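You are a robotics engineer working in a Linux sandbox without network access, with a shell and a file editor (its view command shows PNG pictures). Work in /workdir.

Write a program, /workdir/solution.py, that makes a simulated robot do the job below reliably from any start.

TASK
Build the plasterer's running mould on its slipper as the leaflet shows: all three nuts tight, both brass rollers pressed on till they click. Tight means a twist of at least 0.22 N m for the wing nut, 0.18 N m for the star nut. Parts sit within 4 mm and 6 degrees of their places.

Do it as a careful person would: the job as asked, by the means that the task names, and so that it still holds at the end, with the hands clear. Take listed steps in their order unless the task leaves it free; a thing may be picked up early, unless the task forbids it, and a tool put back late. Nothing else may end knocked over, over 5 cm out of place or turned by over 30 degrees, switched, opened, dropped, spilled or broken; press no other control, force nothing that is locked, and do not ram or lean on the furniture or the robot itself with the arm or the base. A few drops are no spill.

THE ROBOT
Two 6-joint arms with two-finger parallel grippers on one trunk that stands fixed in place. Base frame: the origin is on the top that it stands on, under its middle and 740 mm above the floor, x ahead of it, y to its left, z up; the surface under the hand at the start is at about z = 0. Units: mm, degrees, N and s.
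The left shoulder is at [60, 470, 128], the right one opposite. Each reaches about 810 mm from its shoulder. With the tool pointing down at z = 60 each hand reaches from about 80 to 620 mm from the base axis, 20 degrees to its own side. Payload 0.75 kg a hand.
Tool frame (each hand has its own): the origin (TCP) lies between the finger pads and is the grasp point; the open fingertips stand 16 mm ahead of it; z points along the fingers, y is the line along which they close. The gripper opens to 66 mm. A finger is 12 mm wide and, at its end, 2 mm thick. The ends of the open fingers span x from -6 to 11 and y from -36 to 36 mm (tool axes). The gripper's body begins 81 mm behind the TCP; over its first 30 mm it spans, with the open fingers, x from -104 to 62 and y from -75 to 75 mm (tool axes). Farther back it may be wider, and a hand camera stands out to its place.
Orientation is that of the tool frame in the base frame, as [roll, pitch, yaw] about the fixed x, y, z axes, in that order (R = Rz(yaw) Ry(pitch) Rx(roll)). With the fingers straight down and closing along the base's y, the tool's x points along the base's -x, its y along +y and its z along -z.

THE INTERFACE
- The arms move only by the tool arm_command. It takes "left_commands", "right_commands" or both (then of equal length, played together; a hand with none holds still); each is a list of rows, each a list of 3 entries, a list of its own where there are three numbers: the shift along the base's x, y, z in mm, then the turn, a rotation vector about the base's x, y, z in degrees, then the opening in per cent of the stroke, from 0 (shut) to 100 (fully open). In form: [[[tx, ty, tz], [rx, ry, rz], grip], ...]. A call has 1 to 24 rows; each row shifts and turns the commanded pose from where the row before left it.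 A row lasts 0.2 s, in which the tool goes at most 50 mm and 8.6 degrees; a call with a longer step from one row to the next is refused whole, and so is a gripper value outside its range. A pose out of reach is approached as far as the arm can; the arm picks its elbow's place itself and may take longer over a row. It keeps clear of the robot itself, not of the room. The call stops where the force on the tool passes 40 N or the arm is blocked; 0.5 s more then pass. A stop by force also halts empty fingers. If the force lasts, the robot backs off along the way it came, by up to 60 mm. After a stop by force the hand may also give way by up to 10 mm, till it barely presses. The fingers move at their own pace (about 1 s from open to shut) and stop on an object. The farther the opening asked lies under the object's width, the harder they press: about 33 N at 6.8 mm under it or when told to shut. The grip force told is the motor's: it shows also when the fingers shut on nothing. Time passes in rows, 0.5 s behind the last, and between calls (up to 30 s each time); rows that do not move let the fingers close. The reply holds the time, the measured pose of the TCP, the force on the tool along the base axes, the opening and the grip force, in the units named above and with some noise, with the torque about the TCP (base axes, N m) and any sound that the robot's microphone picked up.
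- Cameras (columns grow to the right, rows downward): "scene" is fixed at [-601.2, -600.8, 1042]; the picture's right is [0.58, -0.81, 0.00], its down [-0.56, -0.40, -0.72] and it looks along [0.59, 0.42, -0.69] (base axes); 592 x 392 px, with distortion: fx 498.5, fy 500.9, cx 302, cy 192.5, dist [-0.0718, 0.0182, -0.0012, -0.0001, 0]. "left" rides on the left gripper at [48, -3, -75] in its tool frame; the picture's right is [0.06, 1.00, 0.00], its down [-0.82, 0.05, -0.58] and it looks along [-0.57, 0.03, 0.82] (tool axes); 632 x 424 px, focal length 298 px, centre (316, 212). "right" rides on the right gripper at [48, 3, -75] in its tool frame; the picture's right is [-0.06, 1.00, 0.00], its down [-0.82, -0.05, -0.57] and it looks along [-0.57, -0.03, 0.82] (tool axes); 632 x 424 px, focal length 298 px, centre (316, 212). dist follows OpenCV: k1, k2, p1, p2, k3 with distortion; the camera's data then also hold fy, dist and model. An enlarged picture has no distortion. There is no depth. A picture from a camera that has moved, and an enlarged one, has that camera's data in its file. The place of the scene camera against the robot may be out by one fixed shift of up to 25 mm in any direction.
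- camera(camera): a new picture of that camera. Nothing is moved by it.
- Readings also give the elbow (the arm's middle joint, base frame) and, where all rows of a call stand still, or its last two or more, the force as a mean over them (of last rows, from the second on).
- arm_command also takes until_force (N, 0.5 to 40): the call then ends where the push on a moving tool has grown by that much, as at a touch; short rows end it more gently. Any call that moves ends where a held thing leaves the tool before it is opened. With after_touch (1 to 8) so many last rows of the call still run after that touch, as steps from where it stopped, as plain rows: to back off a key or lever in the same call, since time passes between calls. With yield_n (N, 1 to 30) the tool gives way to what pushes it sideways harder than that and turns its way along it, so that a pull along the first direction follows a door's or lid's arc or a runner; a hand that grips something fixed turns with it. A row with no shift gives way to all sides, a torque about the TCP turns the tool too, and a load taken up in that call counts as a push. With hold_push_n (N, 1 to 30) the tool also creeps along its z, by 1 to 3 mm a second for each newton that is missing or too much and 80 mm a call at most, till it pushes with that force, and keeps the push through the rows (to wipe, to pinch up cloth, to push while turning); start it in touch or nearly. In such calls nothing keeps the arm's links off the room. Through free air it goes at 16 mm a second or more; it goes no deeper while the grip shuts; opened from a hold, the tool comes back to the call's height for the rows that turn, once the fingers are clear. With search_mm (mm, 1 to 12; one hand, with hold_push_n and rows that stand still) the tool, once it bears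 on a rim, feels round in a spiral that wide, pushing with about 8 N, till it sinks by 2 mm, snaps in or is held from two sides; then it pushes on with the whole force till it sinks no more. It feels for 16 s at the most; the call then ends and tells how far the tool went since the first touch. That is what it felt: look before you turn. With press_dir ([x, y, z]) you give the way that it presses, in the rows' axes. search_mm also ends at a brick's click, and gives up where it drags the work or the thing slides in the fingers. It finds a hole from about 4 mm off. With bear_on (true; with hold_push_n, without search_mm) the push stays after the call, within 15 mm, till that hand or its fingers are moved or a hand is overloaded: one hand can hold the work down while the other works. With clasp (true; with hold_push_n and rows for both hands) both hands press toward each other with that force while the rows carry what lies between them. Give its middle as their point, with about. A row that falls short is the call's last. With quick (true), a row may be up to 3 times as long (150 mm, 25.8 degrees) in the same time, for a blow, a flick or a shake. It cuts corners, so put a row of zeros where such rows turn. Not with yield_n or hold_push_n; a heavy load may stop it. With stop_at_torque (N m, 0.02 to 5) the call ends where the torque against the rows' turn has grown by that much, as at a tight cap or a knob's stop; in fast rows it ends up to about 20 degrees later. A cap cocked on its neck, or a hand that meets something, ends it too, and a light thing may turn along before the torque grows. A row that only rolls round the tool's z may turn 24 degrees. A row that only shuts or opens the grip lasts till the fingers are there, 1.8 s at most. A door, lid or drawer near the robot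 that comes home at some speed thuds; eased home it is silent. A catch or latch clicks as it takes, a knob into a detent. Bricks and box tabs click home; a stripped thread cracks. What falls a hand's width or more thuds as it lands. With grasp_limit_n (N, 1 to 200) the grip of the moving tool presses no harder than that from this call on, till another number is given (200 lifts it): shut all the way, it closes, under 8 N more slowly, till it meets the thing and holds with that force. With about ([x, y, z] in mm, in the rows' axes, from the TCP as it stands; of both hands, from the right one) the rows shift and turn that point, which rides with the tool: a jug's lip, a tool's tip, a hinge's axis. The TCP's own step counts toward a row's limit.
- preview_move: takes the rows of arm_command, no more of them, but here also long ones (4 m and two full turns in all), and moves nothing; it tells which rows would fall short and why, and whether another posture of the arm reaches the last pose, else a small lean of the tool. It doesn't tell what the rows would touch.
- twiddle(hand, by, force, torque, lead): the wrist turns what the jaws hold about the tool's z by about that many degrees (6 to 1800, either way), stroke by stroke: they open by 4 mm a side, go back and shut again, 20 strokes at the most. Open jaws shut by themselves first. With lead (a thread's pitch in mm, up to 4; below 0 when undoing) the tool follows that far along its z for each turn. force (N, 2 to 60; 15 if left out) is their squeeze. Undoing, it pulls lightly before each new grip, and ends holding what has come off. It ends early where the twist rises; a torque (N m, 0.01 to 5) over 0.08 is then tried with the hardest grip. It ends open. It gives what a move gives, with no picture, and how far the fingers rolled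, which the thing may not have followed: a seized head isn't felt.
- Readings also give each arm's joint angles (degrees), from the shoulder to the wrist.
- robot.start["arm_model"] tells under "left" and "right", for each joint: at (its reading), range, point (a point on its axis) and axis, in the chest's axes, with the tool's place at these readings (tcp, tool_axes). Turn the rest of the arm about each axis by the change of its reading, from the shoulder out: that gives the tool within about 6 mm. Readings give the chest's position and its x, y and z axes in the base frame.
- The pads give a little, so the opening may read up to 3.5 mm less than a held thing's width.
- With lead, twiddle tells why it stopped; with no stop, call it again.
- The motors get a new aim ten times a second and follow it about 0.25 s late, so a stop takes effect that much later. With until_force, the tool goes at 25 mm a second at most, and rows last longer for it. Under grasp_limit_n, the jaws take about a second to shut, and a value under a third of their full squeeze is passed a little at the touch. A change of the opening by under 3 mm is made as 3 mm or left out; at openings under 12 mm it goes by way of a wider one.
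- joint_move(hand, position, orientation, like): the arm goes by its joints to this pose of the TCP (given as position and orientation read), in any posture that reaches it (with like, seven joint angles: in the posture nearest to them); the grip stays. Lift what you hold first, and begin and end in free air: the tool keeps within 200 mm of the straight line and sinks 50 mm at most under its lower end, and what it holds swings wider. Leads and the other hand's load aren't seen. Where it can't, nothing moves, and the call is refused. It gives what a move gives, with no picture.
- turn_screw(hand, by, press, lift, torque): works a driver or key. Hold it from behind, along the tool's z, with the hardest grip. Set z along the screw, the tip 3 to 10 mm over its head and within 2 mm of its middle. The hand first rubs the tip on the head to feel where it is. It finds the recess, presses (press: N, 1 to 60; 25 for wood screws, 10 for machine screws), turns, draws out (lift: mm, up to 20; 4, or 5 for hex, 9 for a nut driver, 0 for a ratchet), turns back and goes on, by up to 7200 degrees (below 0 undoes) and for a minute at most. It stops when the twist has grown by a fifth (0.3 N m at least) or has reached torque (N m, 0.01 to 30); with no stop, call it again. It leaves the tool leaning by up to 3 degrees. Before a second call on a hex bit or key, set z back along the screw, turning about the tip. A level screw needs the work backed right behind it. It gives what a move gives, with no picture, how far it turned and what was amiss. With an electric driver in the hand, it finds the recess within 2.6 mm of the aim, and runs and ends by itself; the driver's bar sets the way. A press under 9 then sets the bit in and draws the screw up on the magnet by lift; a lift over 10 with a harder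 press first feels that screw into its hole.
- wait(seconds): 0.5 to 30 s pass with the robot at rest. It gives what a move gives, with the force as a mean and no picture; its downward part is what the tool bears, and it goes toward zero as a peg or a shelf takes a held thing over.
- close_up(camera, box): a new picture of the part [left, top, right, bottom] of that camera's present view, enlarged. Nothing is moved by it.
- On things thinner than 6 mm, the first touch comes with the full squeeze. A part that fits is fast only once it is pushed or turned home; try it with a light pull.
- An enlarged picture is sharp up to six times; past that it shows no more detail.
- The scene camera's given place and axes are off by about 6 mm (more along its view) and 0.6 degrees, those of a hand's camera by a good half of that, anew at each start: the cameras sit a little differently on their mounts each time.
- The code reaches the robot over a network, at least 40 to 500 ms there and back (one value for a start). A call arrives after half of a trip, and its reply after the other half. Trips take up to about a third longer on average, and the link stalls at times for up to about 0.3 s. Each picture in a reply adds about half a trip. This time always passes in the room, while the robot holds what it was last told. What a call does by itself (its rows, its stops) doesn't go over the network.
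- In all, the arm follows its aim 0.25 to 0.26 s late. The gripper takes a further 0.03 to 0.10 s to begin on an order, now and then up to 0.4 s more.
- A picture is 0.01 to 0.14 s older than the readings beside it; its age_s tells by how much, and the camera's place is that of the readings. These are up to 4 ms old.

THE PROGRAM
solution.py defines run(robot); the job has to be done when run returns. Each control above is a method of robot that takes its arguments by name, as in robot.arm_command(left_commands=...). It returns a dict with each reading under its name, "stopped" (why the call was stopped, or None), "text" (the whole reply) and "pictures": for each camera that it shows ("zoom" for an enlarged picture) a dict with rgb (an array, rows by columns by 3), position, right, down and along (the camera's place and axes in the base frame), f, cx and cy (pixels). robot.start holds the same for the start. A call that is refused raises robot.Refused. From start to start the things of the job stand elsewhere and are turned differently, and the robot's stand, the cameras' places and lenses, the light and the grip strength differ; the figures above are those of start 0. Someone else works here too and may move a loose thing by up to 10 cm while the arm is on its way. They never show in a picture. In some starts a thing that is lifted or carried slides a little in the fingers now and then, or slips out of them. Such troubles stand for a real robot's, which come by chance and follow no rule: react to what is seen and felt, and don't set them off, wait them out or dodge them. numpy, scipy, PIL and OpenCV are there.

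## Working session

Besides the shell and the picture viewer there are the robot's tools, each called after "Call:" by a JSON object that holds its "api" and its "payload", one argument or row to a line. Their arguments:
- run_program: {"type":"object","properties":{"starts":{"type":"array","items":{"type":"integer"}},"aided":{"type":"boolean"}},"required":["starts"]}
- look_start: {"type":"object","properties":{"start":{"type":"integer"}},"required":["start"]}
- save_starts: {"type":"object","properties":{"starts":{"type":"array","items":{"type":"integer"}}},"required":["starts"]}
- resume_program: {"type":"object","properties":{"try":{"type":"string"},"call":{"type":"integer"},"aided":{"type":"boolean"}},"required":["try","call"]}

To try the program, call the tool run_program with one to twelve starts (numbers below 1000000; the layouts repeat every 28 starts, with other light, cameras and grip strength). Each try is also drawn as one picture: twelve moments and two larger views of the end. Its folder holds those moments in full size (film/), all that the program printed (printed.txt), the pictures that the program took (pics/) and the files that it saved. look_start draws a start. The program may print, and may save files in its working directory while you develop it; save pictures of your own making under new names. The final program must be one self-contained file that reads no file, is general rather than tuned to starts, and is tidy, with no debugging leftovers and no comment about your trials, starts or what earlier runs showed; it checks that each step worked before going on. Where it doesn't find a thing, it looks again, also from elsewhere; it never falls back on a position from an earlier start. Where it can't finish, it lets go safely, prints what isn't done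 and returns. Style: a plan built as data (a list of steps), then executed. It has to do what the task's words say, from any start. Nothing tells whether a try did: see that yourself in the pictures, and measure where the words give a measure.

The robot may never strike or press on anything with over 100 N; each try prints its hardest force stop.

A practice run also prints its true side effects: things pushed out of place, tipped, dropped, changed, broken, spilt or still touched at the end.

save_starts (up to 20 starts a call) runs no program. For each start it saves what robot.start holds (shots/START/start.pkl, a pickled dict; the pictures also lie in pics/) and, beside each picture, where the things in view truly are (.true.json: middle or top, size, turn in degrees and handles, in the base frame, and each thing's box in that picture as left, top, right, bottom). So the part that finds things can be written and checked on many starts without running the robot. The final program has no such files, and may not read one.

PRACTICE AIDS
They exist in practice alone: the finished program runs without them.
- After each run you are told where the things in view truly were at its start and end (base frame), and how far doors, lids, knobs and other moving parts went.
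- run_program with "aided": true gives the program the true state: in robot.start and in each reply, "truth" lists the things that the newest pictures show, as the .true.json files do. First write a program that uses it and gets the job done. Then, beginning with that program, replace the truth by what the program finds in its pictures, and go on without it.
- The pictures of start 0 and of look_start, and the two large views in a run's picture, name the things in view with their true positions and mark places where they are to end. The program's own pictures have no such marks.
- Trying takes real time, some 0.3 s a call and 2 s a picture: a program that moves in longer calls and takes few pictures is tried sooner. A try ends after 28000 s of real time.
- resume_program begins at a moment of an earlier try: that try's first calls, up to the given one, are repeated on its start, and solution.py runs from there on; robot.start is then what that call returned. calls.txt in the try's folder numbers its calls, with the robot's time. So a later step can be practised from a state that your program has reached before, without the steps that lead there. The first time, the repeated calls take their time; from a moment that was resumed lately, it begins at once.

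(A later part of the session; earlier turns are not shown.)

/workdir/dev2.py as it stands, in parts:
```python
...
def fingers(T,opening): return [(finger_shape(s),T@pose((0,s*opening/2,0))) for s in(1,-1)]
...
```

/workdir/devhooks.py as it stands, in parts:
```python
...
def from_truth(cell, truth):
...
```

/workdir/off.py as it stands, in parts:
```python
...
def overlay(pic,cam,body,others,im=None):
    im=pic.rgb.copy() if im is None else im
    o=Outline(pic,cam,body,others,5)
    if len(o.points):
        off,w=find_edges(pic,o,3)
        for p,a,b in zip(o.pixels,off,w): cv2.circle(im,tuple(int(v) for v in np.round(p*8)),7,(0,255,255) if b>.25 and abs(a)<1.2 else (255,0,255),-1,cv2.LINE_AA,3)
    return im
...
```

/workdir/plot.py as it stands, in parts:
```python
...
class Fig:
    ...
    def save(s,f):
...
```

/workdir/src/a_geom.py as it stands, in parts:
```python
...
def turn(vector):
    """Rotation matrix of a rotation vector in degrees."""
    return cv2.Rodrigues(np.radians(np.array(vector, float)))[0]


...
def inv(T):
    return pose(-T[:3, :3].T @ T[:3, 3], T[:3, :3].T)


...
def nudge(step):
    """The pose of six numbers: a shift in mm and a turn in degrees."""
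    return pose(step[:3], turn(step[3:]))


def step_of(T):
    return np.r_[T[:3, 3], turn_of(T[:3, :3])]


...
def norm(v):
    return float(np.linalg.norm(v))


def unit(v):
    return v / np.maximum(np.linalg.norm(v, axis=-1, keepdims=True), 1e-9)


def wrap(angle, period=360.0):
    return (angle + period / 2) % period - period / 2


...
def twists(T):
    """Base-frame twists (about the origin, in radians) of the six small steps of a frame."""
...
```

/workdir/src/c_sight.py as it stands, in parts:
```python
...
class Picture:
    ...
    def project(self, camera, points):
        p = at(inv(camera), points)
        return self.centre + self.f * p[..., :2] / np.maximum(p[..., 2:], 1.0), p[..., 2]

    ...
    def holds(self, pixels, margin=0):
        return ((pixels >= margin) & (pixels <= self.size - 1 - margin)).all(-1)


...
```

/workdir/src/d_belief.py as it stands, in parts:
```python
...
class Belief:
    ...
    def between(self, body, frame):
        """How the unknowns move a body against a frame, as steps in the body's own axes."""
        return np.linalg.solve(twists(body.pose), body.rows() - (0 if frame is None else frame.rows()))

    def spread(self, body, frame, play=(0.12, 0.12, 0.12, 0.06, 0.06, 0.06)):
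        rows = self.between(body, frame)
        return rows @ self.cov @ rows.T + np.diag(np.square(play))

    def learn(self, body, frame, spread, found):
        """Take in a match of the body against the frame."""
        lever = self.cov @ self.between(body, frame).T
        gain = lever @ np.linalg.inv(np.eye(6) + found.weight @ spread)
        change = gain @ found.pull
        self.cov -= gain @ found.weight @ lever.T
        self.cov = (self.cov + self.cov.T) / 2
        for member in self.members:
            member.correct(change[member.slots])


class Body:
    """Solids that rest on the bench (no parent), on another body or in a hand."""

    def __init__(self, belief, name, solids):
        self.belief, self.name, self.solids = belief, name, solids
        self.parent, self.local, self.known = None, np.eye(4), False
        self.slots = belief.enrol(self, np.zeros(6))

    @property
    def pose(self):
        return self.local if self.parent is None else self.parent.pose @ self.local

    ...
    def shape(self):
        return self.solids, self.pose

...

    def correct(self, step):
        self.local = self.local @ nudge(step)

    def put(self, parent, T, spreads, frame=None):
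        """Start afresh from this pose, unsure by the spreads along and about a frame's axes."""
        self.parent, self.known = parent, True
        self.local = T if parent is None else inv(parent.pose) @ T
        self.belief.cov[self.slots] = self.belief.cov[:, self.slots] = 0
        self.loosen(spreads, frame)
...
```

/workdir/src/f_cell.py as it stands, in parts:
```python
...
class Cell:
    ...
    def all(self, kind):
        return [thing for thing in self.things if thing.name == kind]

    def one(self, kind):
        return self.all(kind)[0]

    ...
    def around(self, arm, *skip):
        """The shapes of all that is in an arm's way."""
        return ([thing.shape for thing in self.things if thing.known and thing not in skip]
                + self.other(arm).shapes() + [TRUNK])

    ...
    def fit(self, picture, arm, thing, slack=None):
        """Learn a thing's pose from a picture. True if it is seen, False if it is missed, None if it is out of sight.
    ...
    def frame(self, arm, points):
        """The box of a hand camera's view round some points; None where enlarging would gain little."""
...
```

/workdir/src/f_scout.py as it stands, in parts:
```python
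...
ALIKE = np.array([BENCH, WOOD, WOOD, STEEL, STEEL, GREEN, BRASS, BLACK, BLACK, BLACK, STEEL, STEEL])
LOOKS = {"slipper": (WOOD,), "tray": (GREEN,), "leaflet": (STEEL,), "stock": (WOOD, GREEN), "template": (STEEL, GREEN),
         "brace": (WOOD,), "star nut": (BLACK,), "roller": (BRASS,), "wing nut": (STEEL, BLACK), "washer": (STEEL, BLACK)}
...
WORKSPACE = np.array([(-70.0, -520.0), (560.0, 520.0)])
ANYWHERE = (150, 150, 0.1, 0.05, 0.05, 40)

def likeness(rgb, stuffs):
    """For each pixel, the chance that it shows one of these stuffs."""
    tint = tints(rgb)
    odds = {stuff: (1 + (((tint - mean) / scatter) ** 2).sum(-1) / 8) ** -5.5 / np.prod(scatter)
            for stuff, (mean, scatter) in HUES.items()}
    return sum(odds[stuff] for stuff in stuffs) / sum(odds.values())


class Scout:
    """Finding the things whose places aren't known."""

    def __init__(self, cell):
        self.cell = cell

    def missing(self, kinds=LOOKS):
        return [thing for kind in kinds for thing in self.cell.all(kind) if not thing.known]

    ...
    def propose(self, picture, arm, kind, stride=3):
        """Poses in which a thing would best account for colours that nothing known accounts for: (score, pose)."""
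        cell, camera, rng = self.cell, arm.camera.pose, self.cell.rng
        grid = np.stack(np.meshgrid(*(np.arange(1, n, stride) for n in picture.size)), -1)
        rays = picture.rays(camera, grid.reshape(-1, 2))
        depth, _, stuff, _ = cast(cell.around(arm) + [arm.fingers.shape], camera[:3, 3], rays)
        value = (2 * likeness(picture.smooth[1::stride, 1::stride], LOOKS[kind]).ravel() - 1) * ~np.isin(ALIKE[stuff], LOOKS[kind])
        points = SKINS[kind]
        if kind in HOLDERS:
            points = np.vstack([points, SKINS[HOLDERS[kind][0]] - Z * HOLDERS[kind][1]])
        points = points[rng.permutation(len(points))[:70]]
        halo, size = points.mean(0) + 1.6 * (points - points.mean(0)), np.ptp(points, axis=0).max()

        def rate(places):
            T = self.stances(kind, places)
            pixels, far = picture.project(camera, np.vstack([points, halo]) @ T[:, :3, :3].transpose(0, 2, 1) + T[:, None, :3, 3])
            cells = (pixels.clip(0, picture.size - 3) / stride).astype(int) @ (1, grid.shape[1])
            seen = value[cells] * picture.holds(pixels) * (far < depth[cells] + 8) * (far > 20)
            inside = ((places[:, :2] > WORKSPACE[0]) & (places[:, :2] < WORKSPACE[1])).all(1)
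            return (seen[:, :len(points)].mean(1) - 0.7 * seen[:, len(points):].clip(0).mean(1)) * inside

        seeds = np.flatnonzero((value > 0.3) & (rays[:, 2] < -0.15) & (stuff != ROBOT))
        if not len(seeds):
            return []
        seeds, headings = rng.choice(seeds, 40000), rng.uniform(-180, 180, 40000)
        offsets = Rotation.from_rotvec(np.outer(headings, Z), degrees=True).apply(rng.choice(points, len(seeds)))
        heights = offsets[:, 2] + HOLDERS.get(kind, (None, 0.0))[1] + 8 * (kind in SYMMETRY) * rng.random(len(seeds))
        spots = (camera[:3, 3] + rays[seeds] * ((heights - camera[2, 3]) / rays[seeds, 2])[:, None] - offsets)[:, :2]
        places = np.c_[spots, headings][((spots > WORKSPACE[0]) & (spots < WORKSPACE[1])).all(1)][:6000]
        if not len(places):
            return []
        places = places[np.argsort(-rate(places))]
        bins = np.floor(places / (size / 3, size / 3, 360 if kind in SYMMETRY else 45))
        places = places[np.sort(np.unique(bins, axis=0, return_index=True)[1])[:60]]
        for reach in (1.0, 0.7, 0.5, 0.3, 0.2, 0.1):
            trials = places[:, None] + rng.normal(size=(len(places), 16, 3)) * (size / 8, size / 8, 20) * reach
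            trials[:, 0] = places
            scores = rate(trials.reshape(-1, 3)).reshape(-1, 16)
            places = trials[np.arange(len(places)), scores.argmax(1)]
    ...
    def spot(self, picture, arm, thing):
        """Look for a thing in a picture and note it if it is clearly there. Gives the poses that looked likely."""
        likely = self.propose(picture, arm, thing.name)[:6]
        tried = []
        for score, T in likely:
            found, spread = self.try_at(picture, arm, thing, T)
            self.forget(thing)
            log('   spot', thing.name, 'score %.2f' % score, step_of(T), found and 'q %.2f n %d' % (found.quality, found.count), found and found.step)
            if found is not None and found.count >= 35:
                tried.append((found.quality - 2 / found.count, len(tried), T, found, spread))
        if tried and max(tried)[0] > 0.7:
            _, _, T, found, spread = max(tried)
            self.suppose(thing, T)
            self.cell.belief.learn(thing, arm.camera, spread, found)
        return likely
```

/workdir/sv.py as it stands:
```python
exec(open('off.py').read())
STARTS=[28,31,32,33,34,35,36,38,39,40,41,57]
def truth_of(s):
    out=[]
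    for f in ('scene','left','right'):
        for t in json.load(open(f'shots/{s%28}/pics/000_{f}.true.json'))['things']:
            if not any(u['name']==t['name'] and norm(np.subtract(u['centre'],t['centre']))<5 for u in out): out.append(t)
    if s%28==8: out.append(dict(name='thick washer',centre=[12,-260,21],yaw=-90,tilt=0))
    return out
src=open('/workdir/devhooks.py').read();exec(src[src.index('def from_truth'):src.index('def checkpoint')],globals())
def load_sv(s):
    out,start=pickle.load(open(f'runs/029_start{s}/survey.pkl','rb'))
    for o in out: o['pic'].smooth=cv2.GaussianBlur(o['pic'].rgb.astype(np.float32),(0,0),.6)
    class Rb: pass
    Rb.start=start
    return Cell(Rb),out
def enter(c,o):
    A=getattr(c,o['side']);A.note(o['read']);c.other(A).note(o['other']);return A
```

```bash
cd /workdir && python3 - <<'E'
p='src/f_scout.py';s=open(p).read()
s=s.replace('''        points = points[rng.permutation(len(points))[:70]]
        halo, size = points.mean(0) + 1.6 * (points - points.mean(0)), np.ptp(points, axis=0).max()
''','''        points, size = spread_out(points, 60), np.ptp(points, axis=0).max()
        points += unit(points.mean(0) - points) * min(size / 25, 5)
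        circle = np.array([turn(Z * a)[:2, 0] for a in range(0, 360, 20)])
''')
s=s.replace('''            pixels, far = picture.project(camera, np.vstack([points, halo]) @ T[:, :3, :3].transpose(0, 2, 1) + T[:, None, :3, 3])
            cells = (pixels.clip(0, picture.size - 3) / stride).astype(int) @ (1, grid.shape[1])
            seen = value[cells] * picture.holds(pixels) * (far < depth[cells] + 8) * (far > 20)
            inside = ((places[:, :2] > WORKSPACE[0]) & (places[:, :2] < WORKSPACE[1])).all(1)
            return (seen[:, :len(points)].mean(1) - 0.7 * seen[:, len(points):].clip(0).mean(1)) * inside
''','''            pixels, far = picture.project(camera, points @ T[:, :3, :3].transpose(0, 2, 1) + T[:, None, :3, 3])
            middle = pixels.mean(1, keepdims=True)
            halo = middle + 1.3 * np.abs(pixels - middle).max((1, 2), keepdims=True) * circle
            within, round_it = ((p.clip(0, picture.size - 3) / stride).astype(int) @ (1, grid.shape[1]) for p in (pixels, halo))
            shown = picture.holds(pixels) * (far < depth[within] + 8) * (far > 20)
            return ((value[within] * shown).mean(1) - own[round_it].mean(1) * (1.0 if size < 60 else 0.3)) * allowed(places)
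''')
s=s.replace('''        def rate(places):
''','''        def allowed(places):
            facing = np.abs(wrap(places[:, 2])) < (75 if kind in FACING else 181)
            return ((places[:, :2] > WORKSPACE[0]) & (places[:, :2] < WORKSPACE[1])).all(1) & facing

        def rate(places):
''')
s=s.replace('''        value = (2 * likeness(picture.smooth[1::stride, 1::stride], LOOKS[kind]).ravel() - 1) * ~np.isin(ALIKE[stuff], LOOKS[kind])
''','''        own, explained = likeness(picture.smooth[1::stride, 1::stride], LOOKS[kind]).ravel(), np.isin(ALIKE[stuff], LOOKS[kind])
        value, own = (2 * own - 1) * ~explained, own * np.where(explained, 0.5, 1.0)
''')
s=s.replace('''        places = np.c_[spots, headings][((spots > WORKSPACE[0]) & (spots < WORKSPACE[1])).all(1)][:6000]
''','''        places = np.c_[spots, headings]
        places = places[allowed(places)][:5000]
''')
s=s.replace('''ANYWHERE =''','''FACING = ("slipper", "tray", "leaflet")
ANYWHERE =''')
s=s.replace('''class Scout:''','''def spread_out(points, count):
    """So many of some points, each as far as can be from those before."""
    chosen, far = [], np.linalg.norm(points - points.mean(0), axis=1)
    for _ in range(count):
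        chosen.append(points[far.argmax()])
        far = np.minimum(far if len(chosen) > 1 else np.inf, np.linalg.norm(points - chosen[-1], axis=1))
    return np.array(chosen)


class Scout:''')
s=s.replace('''        likely = self.propose(picture, arm, thing.name)[:6]
''','''        twins = [twin.pose[:3, 3] for twin in self.cell.all(thing.name) if twin.known]
        likely = [(score, T) for score, T in self.propose(picture, arm, thing.name)
                  if all(norm(T[:3, 3] - twin) > 20 for twin in twins)]
        likely = [(score, T) for score, T in likely[:5] if score > 0.45 * likely[0][0]]
''')
open(p,'w').write(s)
E
(python3 t12.py 28 31 32 33 34 35 > o0.txt 2>&1 &) ; python3 t12.py 36 38 39 40 41 57 > o1.txt 2>&1; sleep 20; cat o0.txt o1.txt | cut -c1-330
```

```text
START 28 31s
   BAD slip r0 14/2 | BAD stoc r1 15/1 | BAD temp l0 17/1 | BAD brac r0 14/2 | BAD brac r2 9/2 | BAD wash r10 18/3 | BAD wash r10 18/-2 | BAD wing r10 16/2 | BAD wing r13 17/1 | BAD star l10 21/2 | BAD roll l0 19/2 | BAD roll l10 19/-1 | BAD tray r0 17/2 | leaf r1 7/1
START 31 25s
   slip r0 5/1 | stoc r2 6/0 | temp l0 5/0 | brac r0 3/0 | brac r2 2/1 | wash r10 4/-4 | wash r10 3/0 | wing r3 4/0 | MISSING wing nut | star l0 8/1 | roll l10 7/3 | roll l10 7/-1 | tray r0 4/1 | leaf r2 5/1
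START 32 33s
   BAD slip r0 14/2 | BAD stoc r1 22/2 | BAD temp l3 24/2 | brac r0 7/1 | BAD brac r2 8/1 | wash r10 7/0 | wash r10 7/-0 | wing r3 6/2 | BAD wing r3 8/2 | MISSING star nut | BAD roll r0 23/-4 | BAD roll l0 22/1 | tray r0 7/2 | BAD leaf r2 17/2
START 33 39s
   BAD slip r0 21/-4 | BAD stoc r1 38/-3 | BAD temp l3 35/-1 | BAD brac r0 11/-4 | brac r0 7/-4 | BAD wash r10 20/4 | BAD wash r10 19/3 | BAD wing r3 17/-4 | BAD wing r3 16/-4 | BAD star l10 53/-2 | BAD roll r0 36/-3 | BAD roll l0 46/-4 | BAD tray r10 18/-4 | BAD leaf r1 21/-4
START 34 31s
   slip r0 4/2 | BAD stoc r1 10/2 | BAD temp l0 14/2 | BAD brac r0 9/2 | brac r1 4/2 | BAD wash r10 14/-3 | BAD wash r10 12/5 | BAD wing r1 10/2 | BAD wing r3 12/1 | BAD star l0 17/2 | BAD roll l10 13/4 | BAD roll l13 10/-0 | BAD tray r0 12/2 | leaflet notruth [466.02 -19.86   0.01  -0.     0.01  -3.22]
START 35 32s
   slip r0 4/1 | stoc r1 5/0 | BAD temp l0 5/162 | brac r0 5/0 | brac r0 5/-0 | wash r10 6/3 | wash r10 6/5 | MISSING wing nut | MISSING wing nut | star l0 5/1 | roll l10 6/0 | roll l10 7/3 | tray r0 6/0 | leaf l1 4/-0
START 36 30s
   slip r0 5/-0 | BAD stoc r0 273/-81 | temp l0 7/-0 | brac r0 5/-0 | brac r2 4/0 | wash r10 5/-2 | wash r10 5/2 | wing r3 5/0 | MISSING wing nut | star l10 6/-0 | roll l0 7/1 | roll l10 6/-0 | tray r0 5/-0 | leaflet notruth [450.35  33.83   0.01  -0.    -0.01  16.35]
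START 38 28s
   BAD slip r0 10/-1 | BAD stoc r1 13/-1 | BAD temp l0 15/-1 | brac r0 5/-0 | brac r0 6/-1 | wash r10 6/4 | wash r10 7/4 | wing r3 5/-1 | wing r3 7/-0 | BAD star l10 14/-1 | BAD roll l10 12/-2 | MISSING roller | tray r0 6/-1 | BAD leaf r1 11/-1
START 39 34s
   BAD slip r0 22/3 | BAD stoc r1 31/3 | BAD temp l0 38/3 | BAD brac r0 17/3 | BAD brac r0 10/3 | BAD wash r10 25/-1 | BAD wash r10 25/-2 | BAD wing r10 21/4 | BAD wing r13 22/3 | BAD star l0 40/4 | BAD roll l10 38/4 | MISSING roller | BAD tray r0 24/4 | BAD leaf r1 398/-25
START 40 43s
   slip r0 2/-1 | stoc r1 2/-0 | temp l0 2/-1 | brac r0 4/-0 | brac r2 3/-0 | wash r10 4/2 | wash r10 5/-4 | wing r3 4/-1 | wing r3 5/-1 | star l3 3/-0 | roll r0 3/4 | roll r0 3/-1 | tray r10 4/-0 | MISSING leaflet
START 41 32s
   BAD slip r0 9/1 | BAD stoc r1 10/1 | BAD temp l0 9/1 | BAD brac r0 10/1 | BAD brac r10 10/1 | BAD wash r10 12/-4 | BAD wash r10 12/-2 | MISSING wing nut | MISSING wing nut | MISSING star nut | BAD roll l10 13/-1 | BAD roll l10 12/-4 | BAD tray r10 12/1 | leaflet notruth [457.07   0.36   0.01   0.06   0.    11.28]
START 57 34s
   slip r0 3/-1 | stoc r1 4/-1 | temp l0 7/-1 | brac r0 5/-1 | brac r0 4/-1 | wash r10 8/-1 | wash r10 7/-4 | wing r3 7/-1 | wing r3 6/-1 | star l13 7/-0 | roll l10 6/-3 | roll l10 7/-3 | tray r0 7/-1 | BAD leaf r3 650/-49
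```

```bash
cd /workdir && cat > t13.py <<'E'
exec(open('sv.py').read())
def log(*a): pass
ORDER=[('right',0),('right',10),('right',1),('right',2),('left',0),('left',10),('left',1),('left',2),('left',3),('left',13),('right',3),('right',13)]
def sd(c,t):
    return np.sqrt(np.diag(c.belief.spread(t,None)))
for s in map(int,sys.argv[1:]):
    c,out=load_sv(s);tc,_=load_sv(s);from_truth(tc,truth_of(s));sc=Scout(c)
    for key in ORDER:
        o=[o for o in out if (o['side'],o['k'])==key][0];A=enter(c,o);B=enter(tc,o);p=o['pic']
        for t in tc.things:
            if t.known and t.name in LOOKS and t.name!='leaflet': tc.fit(p,B,t)
        ok=[]
        for t in c.things:
            if t.known and t.name in LOOKS: ok.append((t.name[:3],c.fit(p,A,t)))
        for t in sc.missing(): sc.spot(p,A,t)
        S=c.one('slipper')
        print(key,'slipper',step_of(S.pose)[[0,1,5]]-step_of(tc.one('slipper').pose)[[0,1,5]],'sd',sd(c,S)[[0,1,5]],[a for a,b in ok if b is False])
        print('     err',A.errors[:9],'\n    true',B.errors[:9])
E
python3 t13.py 33 > o0.txt & python3 t13.py 39 > o1.txt; wait; cat o0.txt o1.txt
```

```text
('right', 0) slipper [21.26  5.54 -4.48] sd [12.54  6.27  2.58] []
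     err [-0.   -0.01 -0.01  0.56 -1.61  0.06  0.   -0.01 -0.11] 
    true [ 0.43 -0.31  0.27  0.28 -1.29 -4.03 -1.03 -0.77 -0.3 ]
('right', 10) slipper [17.14  8.04 -3.63] sd [7.23 3.15 1.18] []
     err [ 0.42  0.16 -0.17  0.57 -1.61 -0.35  0.05  0.81 -0.01] 
    true [ 0.38 -0.31  0.28  0.33 -1.28 -4.07 -0.93 -0.85 -0.3 ]
('right', 1) slipper [20.79  4.93 -4.35] sd [2.06 1.57 0.37] []
     err [-1.39 -0.18  0.16  0.5  -1.23 -1.53 -1.45  4.91 -0.05] 
    true [ 0.46 -0.04  0.04  0.35 -1.21 -4.04 -1.37 -1.48 -0.24]
('right', 2) slipper [20.17  4.94 -4.15] sd [2.03 1.54 0.36] []
     err [-1.72 -0.05 -0.09  0.37 -1.09 -2.12 -4.22  7.39 -0.  ] 
    true [ 0.47  0.01 -0.01  0.41 -1.22 -4.01 -1.57 -1.9  -0.26]
('left', 0) slipper [19.07  5.29 -3.9 ] sd [1.85 1.48 0.33] []
     err [ 0.04 -0.24 -0.38  6.54 -2.    3.51  1.72  0.76  0.01] 
    true [-0.69  0.67 -0.38  3.19  0.94  0.35  2.03 -1.59  0.43]
('left', 10) slipper [19.81  4.43 -4.06] sd [1.35 1.27 0.24] []
     err [ 0.24  0.03 -1.02  6.4  -1.34  3.42  4.26  0.05  0.41] 
    true [-0.81  0.69 -0.47  3.22  1.04  0.23  2.47 -1.49  0.41]
('left', 1) slipper [19.55  4.36 -4.04] sd [1.35 1.26 0.24] ['tem', 'bra', 'sta', 'rol', 'tra', 'lea']
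     err [ 0.21  0.2  -0.98  6.68 -1.35  3.75  4.36 -0.93  0.82] 
    true [-0.9   0.88 -0.65  3.16  1.13  0.08  2.02 -0.91  0.48]
('left', 2) slipper [19.56  4.34 -4.04] sd [1.35 1.26 0.24] ['sto']
     err [ 0.21  0.2  -0.98  6.68 -1.35  3.75  4.36 -0.93  0.82] 
    true [-0.83  0.72 -0.45  3.17  1.06  0.16  2.06 -1.88  0.43]
('left', 3) slipper [19.61  4.28 -4.05] sd [1.35 1.26 0.24] ['sli', 'sto', 'tem', 'rol']
     err [ 0.21  0.2  -0.98  6.68 -1.35  3.75  4.36 -0.93  0.82] 
    true [-0.95  0.6  -0.22  3.19  0.94  0.02  2.46 -1.31  0.58]
('left', 13) slipper [19.62  4.27 -4.04] sd [1.35 1.26 0.24] ['sli', 'sto', 'tem', 'rol', 'rol']
     err [ 0.21  0.2  -0.98  6.68 -1.35  3.75  4.36 -0.93  0.82] 
    true [-0.95  0.6  -0.22  3.2   0.92  0.03  2.34 -1.29  0.62]
('right', 3) slipper [21.35  4.67 -4.11] sd [1.   1.01 0.21] []
     err [-2.38  0.26 -0.25  0.39 -1.27 -2.77 -6.48  8.99  0.19] 
    true [ 0.69 -0.04  0.06  0.33 -1.27 -3.8  -1.09 -2.15 -0.32]
('right', 13) slipper [21.06  4.53 -4.13] sd [0.97 0.99 0.2 ] []
     err [-2.38  0.26 -0.28  0.38 -1.23 -2.76 -6.66  9.09  0.15] 
    true [ 0.67  0.01 -0.03  0.31 -1.23 -3.82 -1.32 -2.1  -0.28]
('right', 0) slipper [-15.92 -13.03   4.23] sd [15.53  6.7   2.53] []
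     err [ 0.   -0.13 -0.12 -4.19  0.43 -0.24 -0.03  0.    0.07] 
    true [ 0.73  0.54 -0.47 -3.8   0.24  4.79 -2.3   4.2   0.53]
('right', 10) slipper [-12.39 -13.88   3.52] sd [6.75 1.58 1.05] []
     err [-0.31 -0.2  -0.01 -4.14  0.46  0.18 -0.64 -0.09  0.04] 
    true [ 0.71  0.55 -0.48 -3.8   0.27  4.78 -2.17  4.32  0.53]
('right', 1) slipper [-16.07 -13.9    3.84] sd [3.   1.36 0.51] []
     err [ 1.42  1.06 -0.98 -3.8   0.36  1.65 -1.29 -7.16  0.69] 
    true [-0.03  1.05 -0.72 -3.6   0.11  4.1  -6.71  5.07  1.57]
('right', 2) slipper [-14.69 -14.23   3.38] sd [2.47 1.3  0.41] []
     err [ 1.66  0.97 -0.95 -3.79  0.34  2.33 -0.34 -9.82  0.68] 
    true [-0.08  1.01 -0.65 -3.64  0.07  4.   -6.91  5.33  1.66]
('left', 0) slipper [-11.41 -15.07   2.9 ] sd [2.07 1.23 0.34] []
     err [-1.94 -0.34  0.05 -1.97  1.46 -3.13 -6.28 -2.99  0.06] 
    true [ 0.42  0.06 -0.38 -1.2   1.18  2.25  3.08  1.08  0.22]
('left', 10) slipper [-11.26 -15.42   2.88] sd [1.05 0.86 0.2 ] []
     err [-1.98 -0.35 -0.03 -1.89  1.47 -3.08 -6.25 -3.14  0.12] 
    true [ 0.26  0.1  -0.45 -1.1   1.22  2.11  3.08  0.89  0.31]
('left', 1) slipper [-11.1  -14.68   2.71] sd [0.89 0.78 0.18] []
     err [-0.4  -0.55  0.29 -1.62  1.48 -1.33 -9.88 -8.15  0.24] 
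    true [ 0.58  0.18 -0.48 -1.29  1.33  2.33  3.02  0.81  0.22]
('left', 2) slipper [-11.13 -14.66   2.66] sd [0.88 0.77 0.17] []
     err [  0.31  -0.21  -0.18  -1.52   1.67  -0.53 -14.86 -10.54   0.05] 
    true [ 0.52  0.11 -0.34 -1.3   1.25  2.25  3.09  1.14  0.18]
('left', 3) slipper [-11.46 -14.78   2.57] sd [0.87 0.76 0.17] ['rol']
     err [  0.98   0.15  -0.49  -1.63   1.61   0.23 -18.28 -12.24  -0.05] 
    true [ 0.5   0.13 -0.36 -1.32  1.25  2.24  3.1   1.36  0.16]
('left', 13) slipper [-11.55 -14.68   2.55] sd [0.84 0.75 0.17] []
     err [  1.     0.22  -0.5   -1.64   1.53   0.27 -18.62 -11.91  -0.04] 
    true [ 0.51  0.14 -0.34 -1.32  1.21  2.24  2.95  1.43  0.21]
('right', 3) slipper [-11.84 -14.98   2.49] sd [0.8  0.71 0.16] []
     err [  1.96   0.62  -0.69  -3.79   0.61   3.57   1.64 -11.76   0.18] 
    true [ 0.03  0.93 -0.46 -3.7  -0.02  4.15 -6.6   5.08  2.1 ]
('right', 13) slipper [-11.85 -15.03   2.49] sd [0.77 0.68 0.15] []
     err [  2.     0.61  -0.7   -3.78   0.63   3.6    2.   -11.87   0.14] 
    true [-0.02  0.93 -0.46 -3.7  -0.01  4.09 -6.71  5.28  2.22]
```

```bash
cd /workdir && python3 - <<'E'
p='src/d_belief.py';s=open(p).read()
s=s.replace('''    def correct(self, step):
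        self.local = self.local @ nudge(step)
''','''    def correct(self, step):
        """Go by a screw motion, and leave the doubt about the pose as it was for the parent."""
        change = pose(turn(step[3:] / 2) @ step[:3], turn(step[3:]))
        self.local = self.local @ change
        carry, cov = np.linalg.solve(twists(change), twists(np.eye(4))), self.belief.cov
        cov[self.slots] = carry @ cov[self.slots]
        cov[:, self.slots] = cov[:, self.slots] @ carry.T
''')
open(p,'w').write(s)
E
python3 t13.py 33 > o0.txt & python3 t13.py 39 > o1.txt; wait; cat o0.txt o1.txt | grep -v true
```

```text
('right', 0) slipper [21.79  5.64 -4.59] sd [13.01  5.97  2.59] []
     err [-0.02 -0.01 -0.01  0.56 -1.62  0.15  0.   -0.01 -0.11] 
('right', 10) slipper [14.25  6.61 -3.3 ] sd [10.61  5.61  1.92] []
     err [ 0.45 -0.02  0.01  0.6  -1.52 -0.65  0.02  0.   -0.07] 
('right', 1) slipper [ 7.31  1.99 -2.  ] sd [7.93 4.22 1.  ] []
     err [ 0.07 -0.4   0.37  0.47 -1.17 -2.44  0.04  0.02 -0.19] 
('right', 2) slipper [ 8.11  0.83 -1.35] sd [7.78 3.89 0.97] []
     err [-0.12 -0.13 -0.01  0.37 -1.11 -3.31  0.03  0.03 -0.07] 
('left', 0) slipper [-0.1   4.07 -0.19] sd [3.79 3.1  0.49] []
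     err [-0.5   0.28 -0.1   3.44  0.97  0.61  0.81 -0.54  0.09] 
('left', 10) slipper [-0.25  4.25 -0.17] sd [3.75 3.08 0.49] []
     err [-0.47  0.28 -0.16  3.44  1.06  0.62  0.85 -0.61  0.13] 
('left', 1) slipper [-0.94  3.18 -0.03] sd [3.48 2.83 0.42] []
     err [-0.71  0.48 -0.3   3.21  1.12  0.2   0.69  0.21  0.25] 
('left', 2) slipper [-1.16  3.57 -0.01] sd [3.33 2.68 0.39] ['tem']
     err [-0.7   0.33 -0.12  3.22  1.06  0.2   0.74 -0.03  0.15] 
('left', 3) slipper [-1.8   3.28 -0.02] sd [3.26 2.64 0.37] ['tem']
     err [-0.88  0.25  0.05  3.22  0.93  0.05  0.73  0.61  0.11] 
('left', 13) slipper [-1.9   3.21 -0.02] sd [3.25 2.63 0.37] ['tem']
     err [-0.91  0.28  0.02  3.22  0.94  0.03  0.73  0.7   0.15] 
('right', 3) slipper [-0.36  3.21  0.13] sd [3.13 2.61 0.35] []
     err [ 0.93  0.1  -0.15  0.32 -1.2  -3.69 -0.64 -0.35  0.11] 
('right', 13) slipper [-0.53  3.1   0.07] sd [3.12 2.61 0.35] []
     err [ 0.95  0.12 -0.16  0.33 -1.19 -3.61 -0.88 -0.41  0.1 ] 
('right', 0) slipper [-30.53 -17.07   5.12] sd [13.31  6.57  2.5 ] []
     err [ 0.03 -0.23 -0.24 -4.02  0.39 -0.99 -0.03  0.05  0.13] 
('right', 10) slipper [-33.8  -20.28   6.04] sd [10.53  5.56  1.72] []
     err [-0.16 -0.19 -0.17 -4.09  0.38 -2.1  -0.03  0.05  0.18] 
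('right', 1) slipper [-13.55 -10.38   2.42] sd [7.95 4.12 0.92] ['sli']
     err [ 0.54  1.76 -1.69 -3.7   0.37  2.34 -0.06  0.02  1.13] 
('right', 2) slipper [-14.19 -10.59   2.08] sd [7.85 3.75 0.88] []
     err [ 0.7   1.39 -1.31 -3.71  0.33  2.83 -0.05  0.02  0.99] 
('left', 0) slipper [-6.48 -9.59  1.42] sd [4.4  3.15 0.54] ['sto', 'tra']
     err [-1.    0.02 -0.14 -1.67  1.14 -0.71 -1.97 -1.66  0.17] 
('left', 10) slipper [-6.37 -9.56  1.42] sd [4.13 3.12 0.52] ['sli']
     err [-0.88  0.06 -0.21 -1.66  1.19 -0.54 -1.9  -1.82  0.25] 
('left', 1) slipper [-5.26 -8.23  1.11] sd [3.93 2.84 0.47] ['sto', 'bra', 'bra', 'tra', 'lea']
     err [-0.09  0.05 -0.13 -1.57  1.24  0.59 -1.4  -3.09  0.23] 
('left', 2) slipper [-4.98 -7.83  1.06] sd [3.8  2.76 0.45] ['lea']
     err [ 0.    0.   -0.04 -1.6   1.24  0.72 -1.38 -3.42  0.19] 
('left', 3) slipper [-3.06 -7.71  0.74] sd [3.53 2.72 0.41] ['sto', 'rol']
     err [ 0.47  0.38 -0.4  -1.63  1.17  1.5  -1.32 -3.88  0.29] 
('left', 13) slipper [-3.14 -7.7   0.75] sd [3.52 2.72 0.41] ['sli']
     err [ 0.5   0.42 -0.44 -1.66  1.22  1.51 -1.28 -3.9   0.32] 
('right', 3) slipper [-5.52 -7.68  0.41] sd [3.4  2.68 0.39] ['sta']
     err [ 0.34  1.19 -1.27 -3.72  0.56  3.94  1.12  3.35  0.98] 
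('right', 13) slipper [-5.71 -7.46  0.4 ] sd [3.36 2.67 0.38] ['sli']
     err [ 0.37  1.19 -1.21 -3.67  0.52  4.04  1.23  3.14  0.9 ] 
```

```bash
cd /workdir && cat > t14.py <<'E'
# t14.py start : overlay of the belief after each picture
exec(open('sv.py').read())
V=os.environ.get('V')
def log(*a):
    if V and V in str(a): print(*a)
ORDER=[('right',0),('right',10),('right',1),('right',2),('left',0),('left',10),('left',1),('left',2),('left',3),('left',13),('right',3),('right',13)]
s=int(sys.argv[1]);c,out=load_sv(s);sc=Scout(c);ims=[]
for key in ORDER[:int(sys.argv[2])]:
    o=[o for o in out if (o['side'],o['k'])==key][0];A=enter(c,o);p=o['pic'];ok=[]
    for t in c.things:
        if t.known and t.name in LOOKS: ok.append((t.name[:3],c.fit(p,A,t)))
    for t in sc.missing(): sc.spot(p,A,t)
    im=p.rgb.copy()
    for t in c.things:
        if t.known: overlay(p,A.camera.pose,t.shape,c.around(A,t)+[A.fingers.shape],im)
    ims.append(im);print(key,ok)
while len(ims)%3: ims.append(ims[0]*0)
Image.fromarray(np.vstack([np.hstack(ims[i:i+3]) for i in range(0,len(ims),3)])).save(f'v/d.jpg',quality=90)
E
V=slipper python3 t14.py 39 6
```

```text
   spot slipper score 0.66 [144.69  37.8    0.     0.     0.    -1.  ] q 0.94 n 186 [ 10.85 -19.87  21.97   3.12   3.04  -4.11]
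   spot slipper score 0.50 [144.48 112.09   0.     0.     0.     6.48] q 0.94 n 195 [  0.03 -95.29  22.3    3.16   2.95 -11.55]
   spot slipper score 0.45 [110.89  90.85   0.     0.     0.    54.86] q 0.19 n 117 [11.2  21.93 10.49  1.11 -0.84  9.25]
   spot slipper score 0.37 [100.43  47.29   0.     0.     0.   -60.4 ] q 0.10 n 73 [-42.78  -9.13   2.14  -0.04   0.19  -4.46]
   spot slipper score 0.31 [214.66 117.04   0.     0.     0.   -49.2 ] q 0.12 n 122 [ -9.77   4.95 -11.02  -3.24   0.64 -24.76]
('right', 0) []
('right', 10) [('sli', None), ('bra', np.True_), ('bra', None), ('tra', np.True_)]
('right', 1) [('sli', False), ('bra', np.True_), ('bra', np.True_), ('was', None), ('was', np.True_), ('win', np.True_), ('tra', np.True_)]
('right', 2) [('sli', np.False_), ('bra', None), ('bra', np.True_), ('was', None), ('was', None), ('win', None), ('tra', None), ('lea', np.True_)]
('left', 0) [('sli', np.True_), ('sto', False), ('bra', None), ('bra', None), ('was', None), ('was', None), ('win', None), ('tra', False), ('lea', None)]
('left', 10) [('sli', False), ('sto', None), ('tem', np.True_), ('bra', None), ('bra', None), ('was', None), ('was', None), ('win', None), ('sta', np.True_), ('tra', None), ('lea', None)]
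```

View /workdir/v/d.jpg

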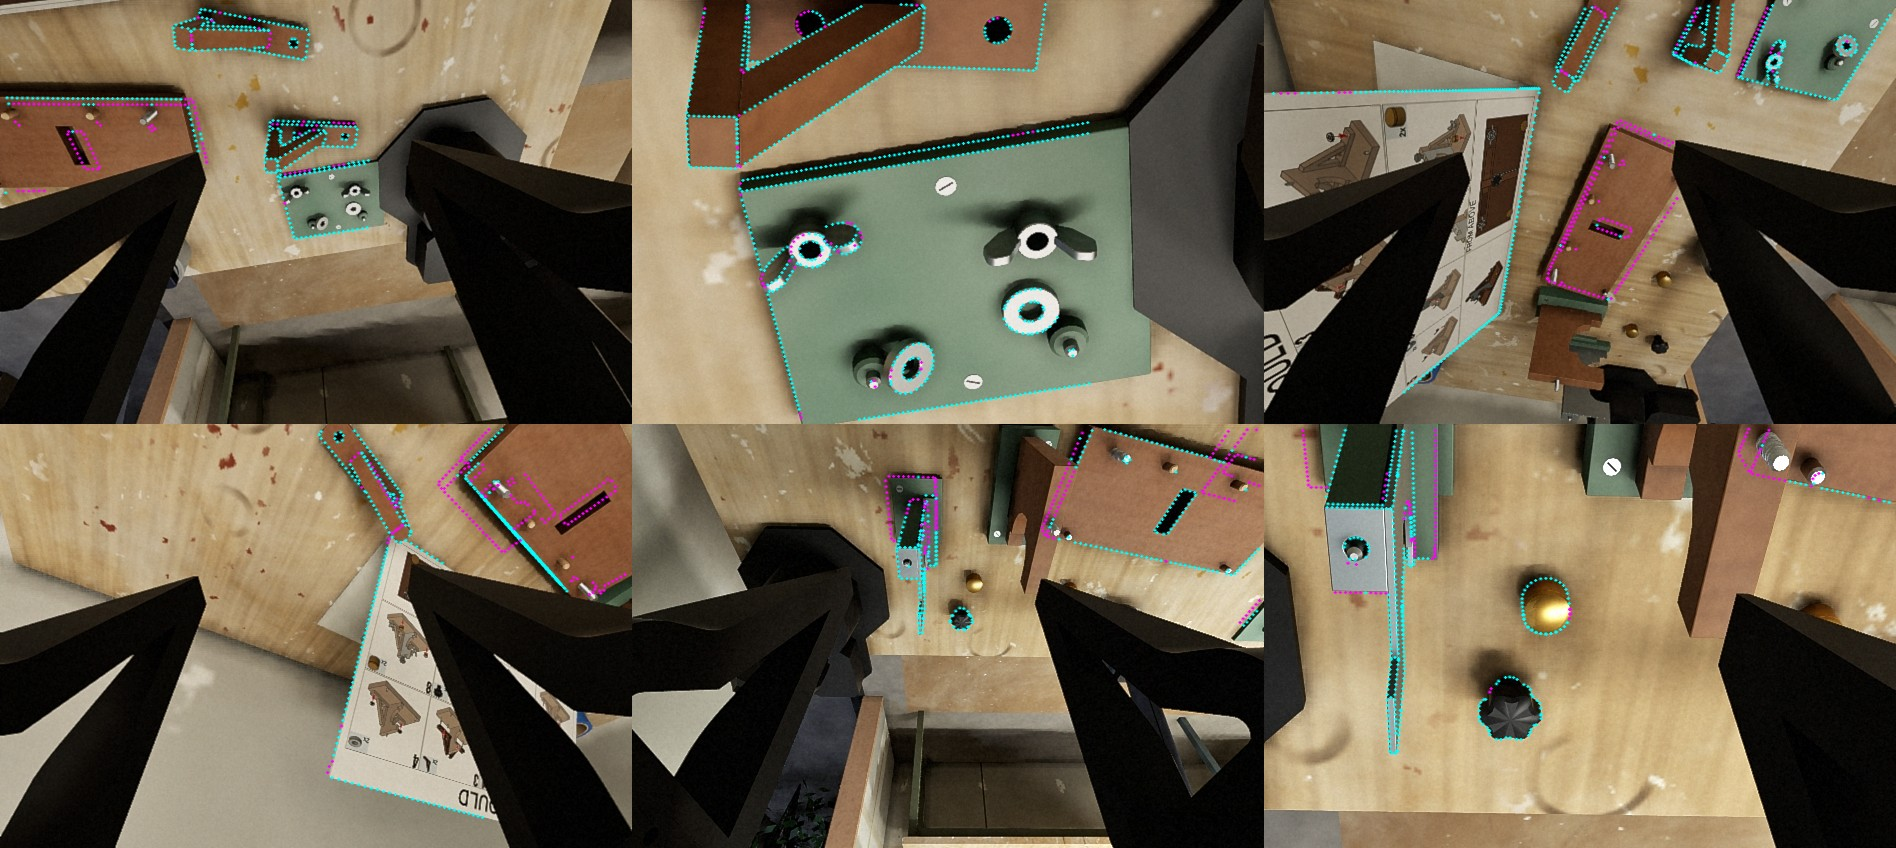

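```bash
cd /workdir && python3 - <<'E'
p='src/d_belief.py';s=open(p).read()
a=s.index('    def learn(');b=s.index('class Body')
s=s[:a]+'''    def learn(self, body, frame, spread, found):
        """Take in a match of the body against the frame, in rounds, since the step may be a large one."""
        rows = self.between(body, frame)
        play = spread - rows @ self.cov @ rows.T
        step = (spread - play) @ np.linalg.solve(np.eye(6) + found.weight @ spread, found.pull)
        wanted = inv(frame.pose) @ body.pose @ nudge(step)
        miss = step + play @ np.linalg.solve(np.eye(6) + found.weight @ spread, found.pull)
        for _ in range(3):
            change = self.cov @ rows.T @ np.linalg.solve(rows @ self.cov @ rows.T + play, miss)
            for member in self.members:
                member.correct(change[member.slots])
            rows, miss = self.between(body, frame), step_of(inv(body.pose) @ frame.pose @ wanted)
        lever = self.cov @ rows.T
        self.cov -= lever @ np.linalg.solve(np.eye(6) + found.weight @ (rows @ lever + play), found.weight) @ lever.T
        self.cov = (self.cov + self.cov.T) / 2


'''+s[b:]
open(p,'w').write(s)
E
V=wing python3 t14.py 39 6 | cut -c1-220
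```

```text
   spot wing nut score 0.63 [  12.58 -304.93    8.     -0.     -0.   -101.84] None None
   spot wing nut score 0.59 [ 168.37 -516.24    0.      0.      0.      4.67] q 0.17 n 29 [ 17.83  11.52   2.97  -0.04   0.   -18.57]
   spot wing nut score 0.58 [  32.78 -357.95    8.      0.      0.    125.9 ] None None
   spot wing nut score 0.53 [ 169.38 -494.93    0.      0.      0.    -31.26] q 0.25 n 27 [ 8.36 11.02 -0.8   0.    0.01 17.36]
   spot wing nut score 0.51 [  74.74 -269.64    8.      0.      0.     28.43] q 0.84 n 20 [ 1.96 -1.28 -0.54  0.    0.   -4.98]
   spot wing nut score 0.62 [  12.77 -304.05    8.     -0.     -0.   -100.44] None None
   spot wing nut score 0.59 [ 167.75 -519.01    0.      0.      0.    172.42] q 0.24 n 25 [-9.21 -4.3   0.69  0.01 -0.   -4.63]
   spot wing nut score 0.58 [  32.09 -358.35    8.      0.      0.    137.06] None None
   spot wing nut score 0.55 [  73.57 -269.71    8.      0.      0.     27.12] q 0.89 n 20 [ 3.03 -1.7  -0.43  0.    0.   -3.74]
   spot wing nut score 0.52 [ 170.84 -488.14    0.      0.      0.    162.41] None None
('right', 0) []
   spot wing nut score 0.39 [  74.11 -268.65    8.      0.      0.     30.61] q 0.74 n 121 [ 2.94 -3.59  0.71 -0.   -0.02 -6.14]
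   spot wing nut score 0.38 [  13.52 -304.67    8.      0.      0.     87.5 ] q 0.39 n 67 [ 2.99  1.22  0.64  0.01 -0.   -1.17]
   spot wing nut score 0.32 [  31.2  -356.43    8.      0.      0.    136.77] q 0.26 n 101 [-1.26 -5.73  0.07  0.   -0.01  3.07]
   spot wing nut score 0.21 [  59.91 -349.61    8.     -0.     -0.   -100.31] q 0.17 n 102 [ -0.61   1.89  -0.54   0.    -0.   -19.01]
   spot wing nut score 0.19 [  66.05 -363.62    8.      0.      0.    -24.02] q 0.63 n 80 [ 2.39 11.21  2.03  0.   -0.02 21.79]
   spot wing nut score 0.37 [  12.67 -304.8     8.      0.      0.     85.73] q 0.39 n 67 [ 3.12  0.53  0.6   0.01 -0.    0.54]
   spot wing nut score 0.34 [  29.97 -356.24    8.      0.      0.    140.98] q 0.15 n 88 [-5.29 -1.3  -0.3   0.   -0.   -4.73]
   spot wing nut score 0.19 [  65.74 -363.91    8.      0.      0.    146.79] q 0.53 n 78 [ -0.52 -12.04   1.94  -0.01   0.02  30.42]
('right', 10) [('sli', None), ('bra', np.True_), ('bra', None), ('tra', np.True_)]
   spot wing nut score 0.85 [ 28.07 246.3    0.     0.     0.    30.55] None None
   spot wing nut score 0.72 [  22.07  257.14    0.     -0.     -0.   -153.67] None None
   spot wing nut score 0.59 [143.29 334.     0.     0.     0.     3.46] None None
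   spot wing nut score 0.56 [150.49 323.41   0.     0.     0.    19.85] None None
   spot wing nut score 0.54 [150.22 323.9    0.     0.     0.   -65.89] None None
('right', 1) [('sli', np.True_), ('bra', np.True_), ('bra', np.True_), ('was', None), ('was', np.True_), ('win', np.True_), ('tra', np.True_)]
   spot wing nut score 0.19 [ 393.52 -173.2     0.      0.      0.    -87.01] q 0.19 n 21 [-0.07 -3.38  0.41  0.    0.   -8.32]
   spot wing nut score 0.16 [ 463.61 -176.31    0.     -0.     -0.    -91.49] q 0.28 n 15 [ 4.65 -7.14  0.09  0.    0.   -5.22]
   spot wing nut score 0.15 [ 493.3  -173.56    0.      0.      0.    -64.63] None None
('right', 2) [('sli', np.True_), ('sto', None), ('bra', None), ('bra', np.True_), ('was', None), ('was', None), ('win', None), ('tra', None), ('lea', np.True_)]
   spot wing nut score 0.55 [  12.    373.62    0.     -0.     -0.   -119.72] None None
   spot wing nut score 0.50 [-49.06 413.74   0.     0.     0.   -89.45] None None
   spot wing nut score 0.47 [ 25.03 368.91   0.     0.     0.    68.8 ] None None
   spot wing nut score 0.41 [-38.46 411.11   0.     0.     0.    57.17] None None
   spot wing nut score 0.31 [  98.76 -140.6     0.     -0.     -0.   -174.69] q 0.14 n 28 [-3.72  0.66 -1.32 -0.01  0.   12.86]
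('left', 0) [('sli', np.True_), ('sto', np.True_), ('bra', None), ('bra', None), ('was', None), ('was', None), ('win', None), ('tra', None), ('lea', None)]
   spot wing nut score 0.58 [ 23.05 368.11   0.     0.     0.    69.55] q 0.12 n 64 [-5.94  0.31  0.32  0.01 -0.   -0.6 ]
   spot wing nut score 0.54 [  13.42  371.84    0.     -0.     -0.   -122.32] q 0.15 n 47 [  3.29  -7.64   0.22   0.     0.   -16.58]
   spot wing nut score 0.45 [  3.84 375.71   0.     0.     0.    49.9 ] q 0.17 n 47 [-0.95 -2.62  0.56  0.01  0.   -8.91]
('left', 10) [('sli', np.True_), ('sto', np.True_), ('tem', np.True_), ('bra', None), ('bra', None), ('was', None), ('was', None), ('win', None), ('sta', np.True_), ('tra', None), ('lea', None)]
```

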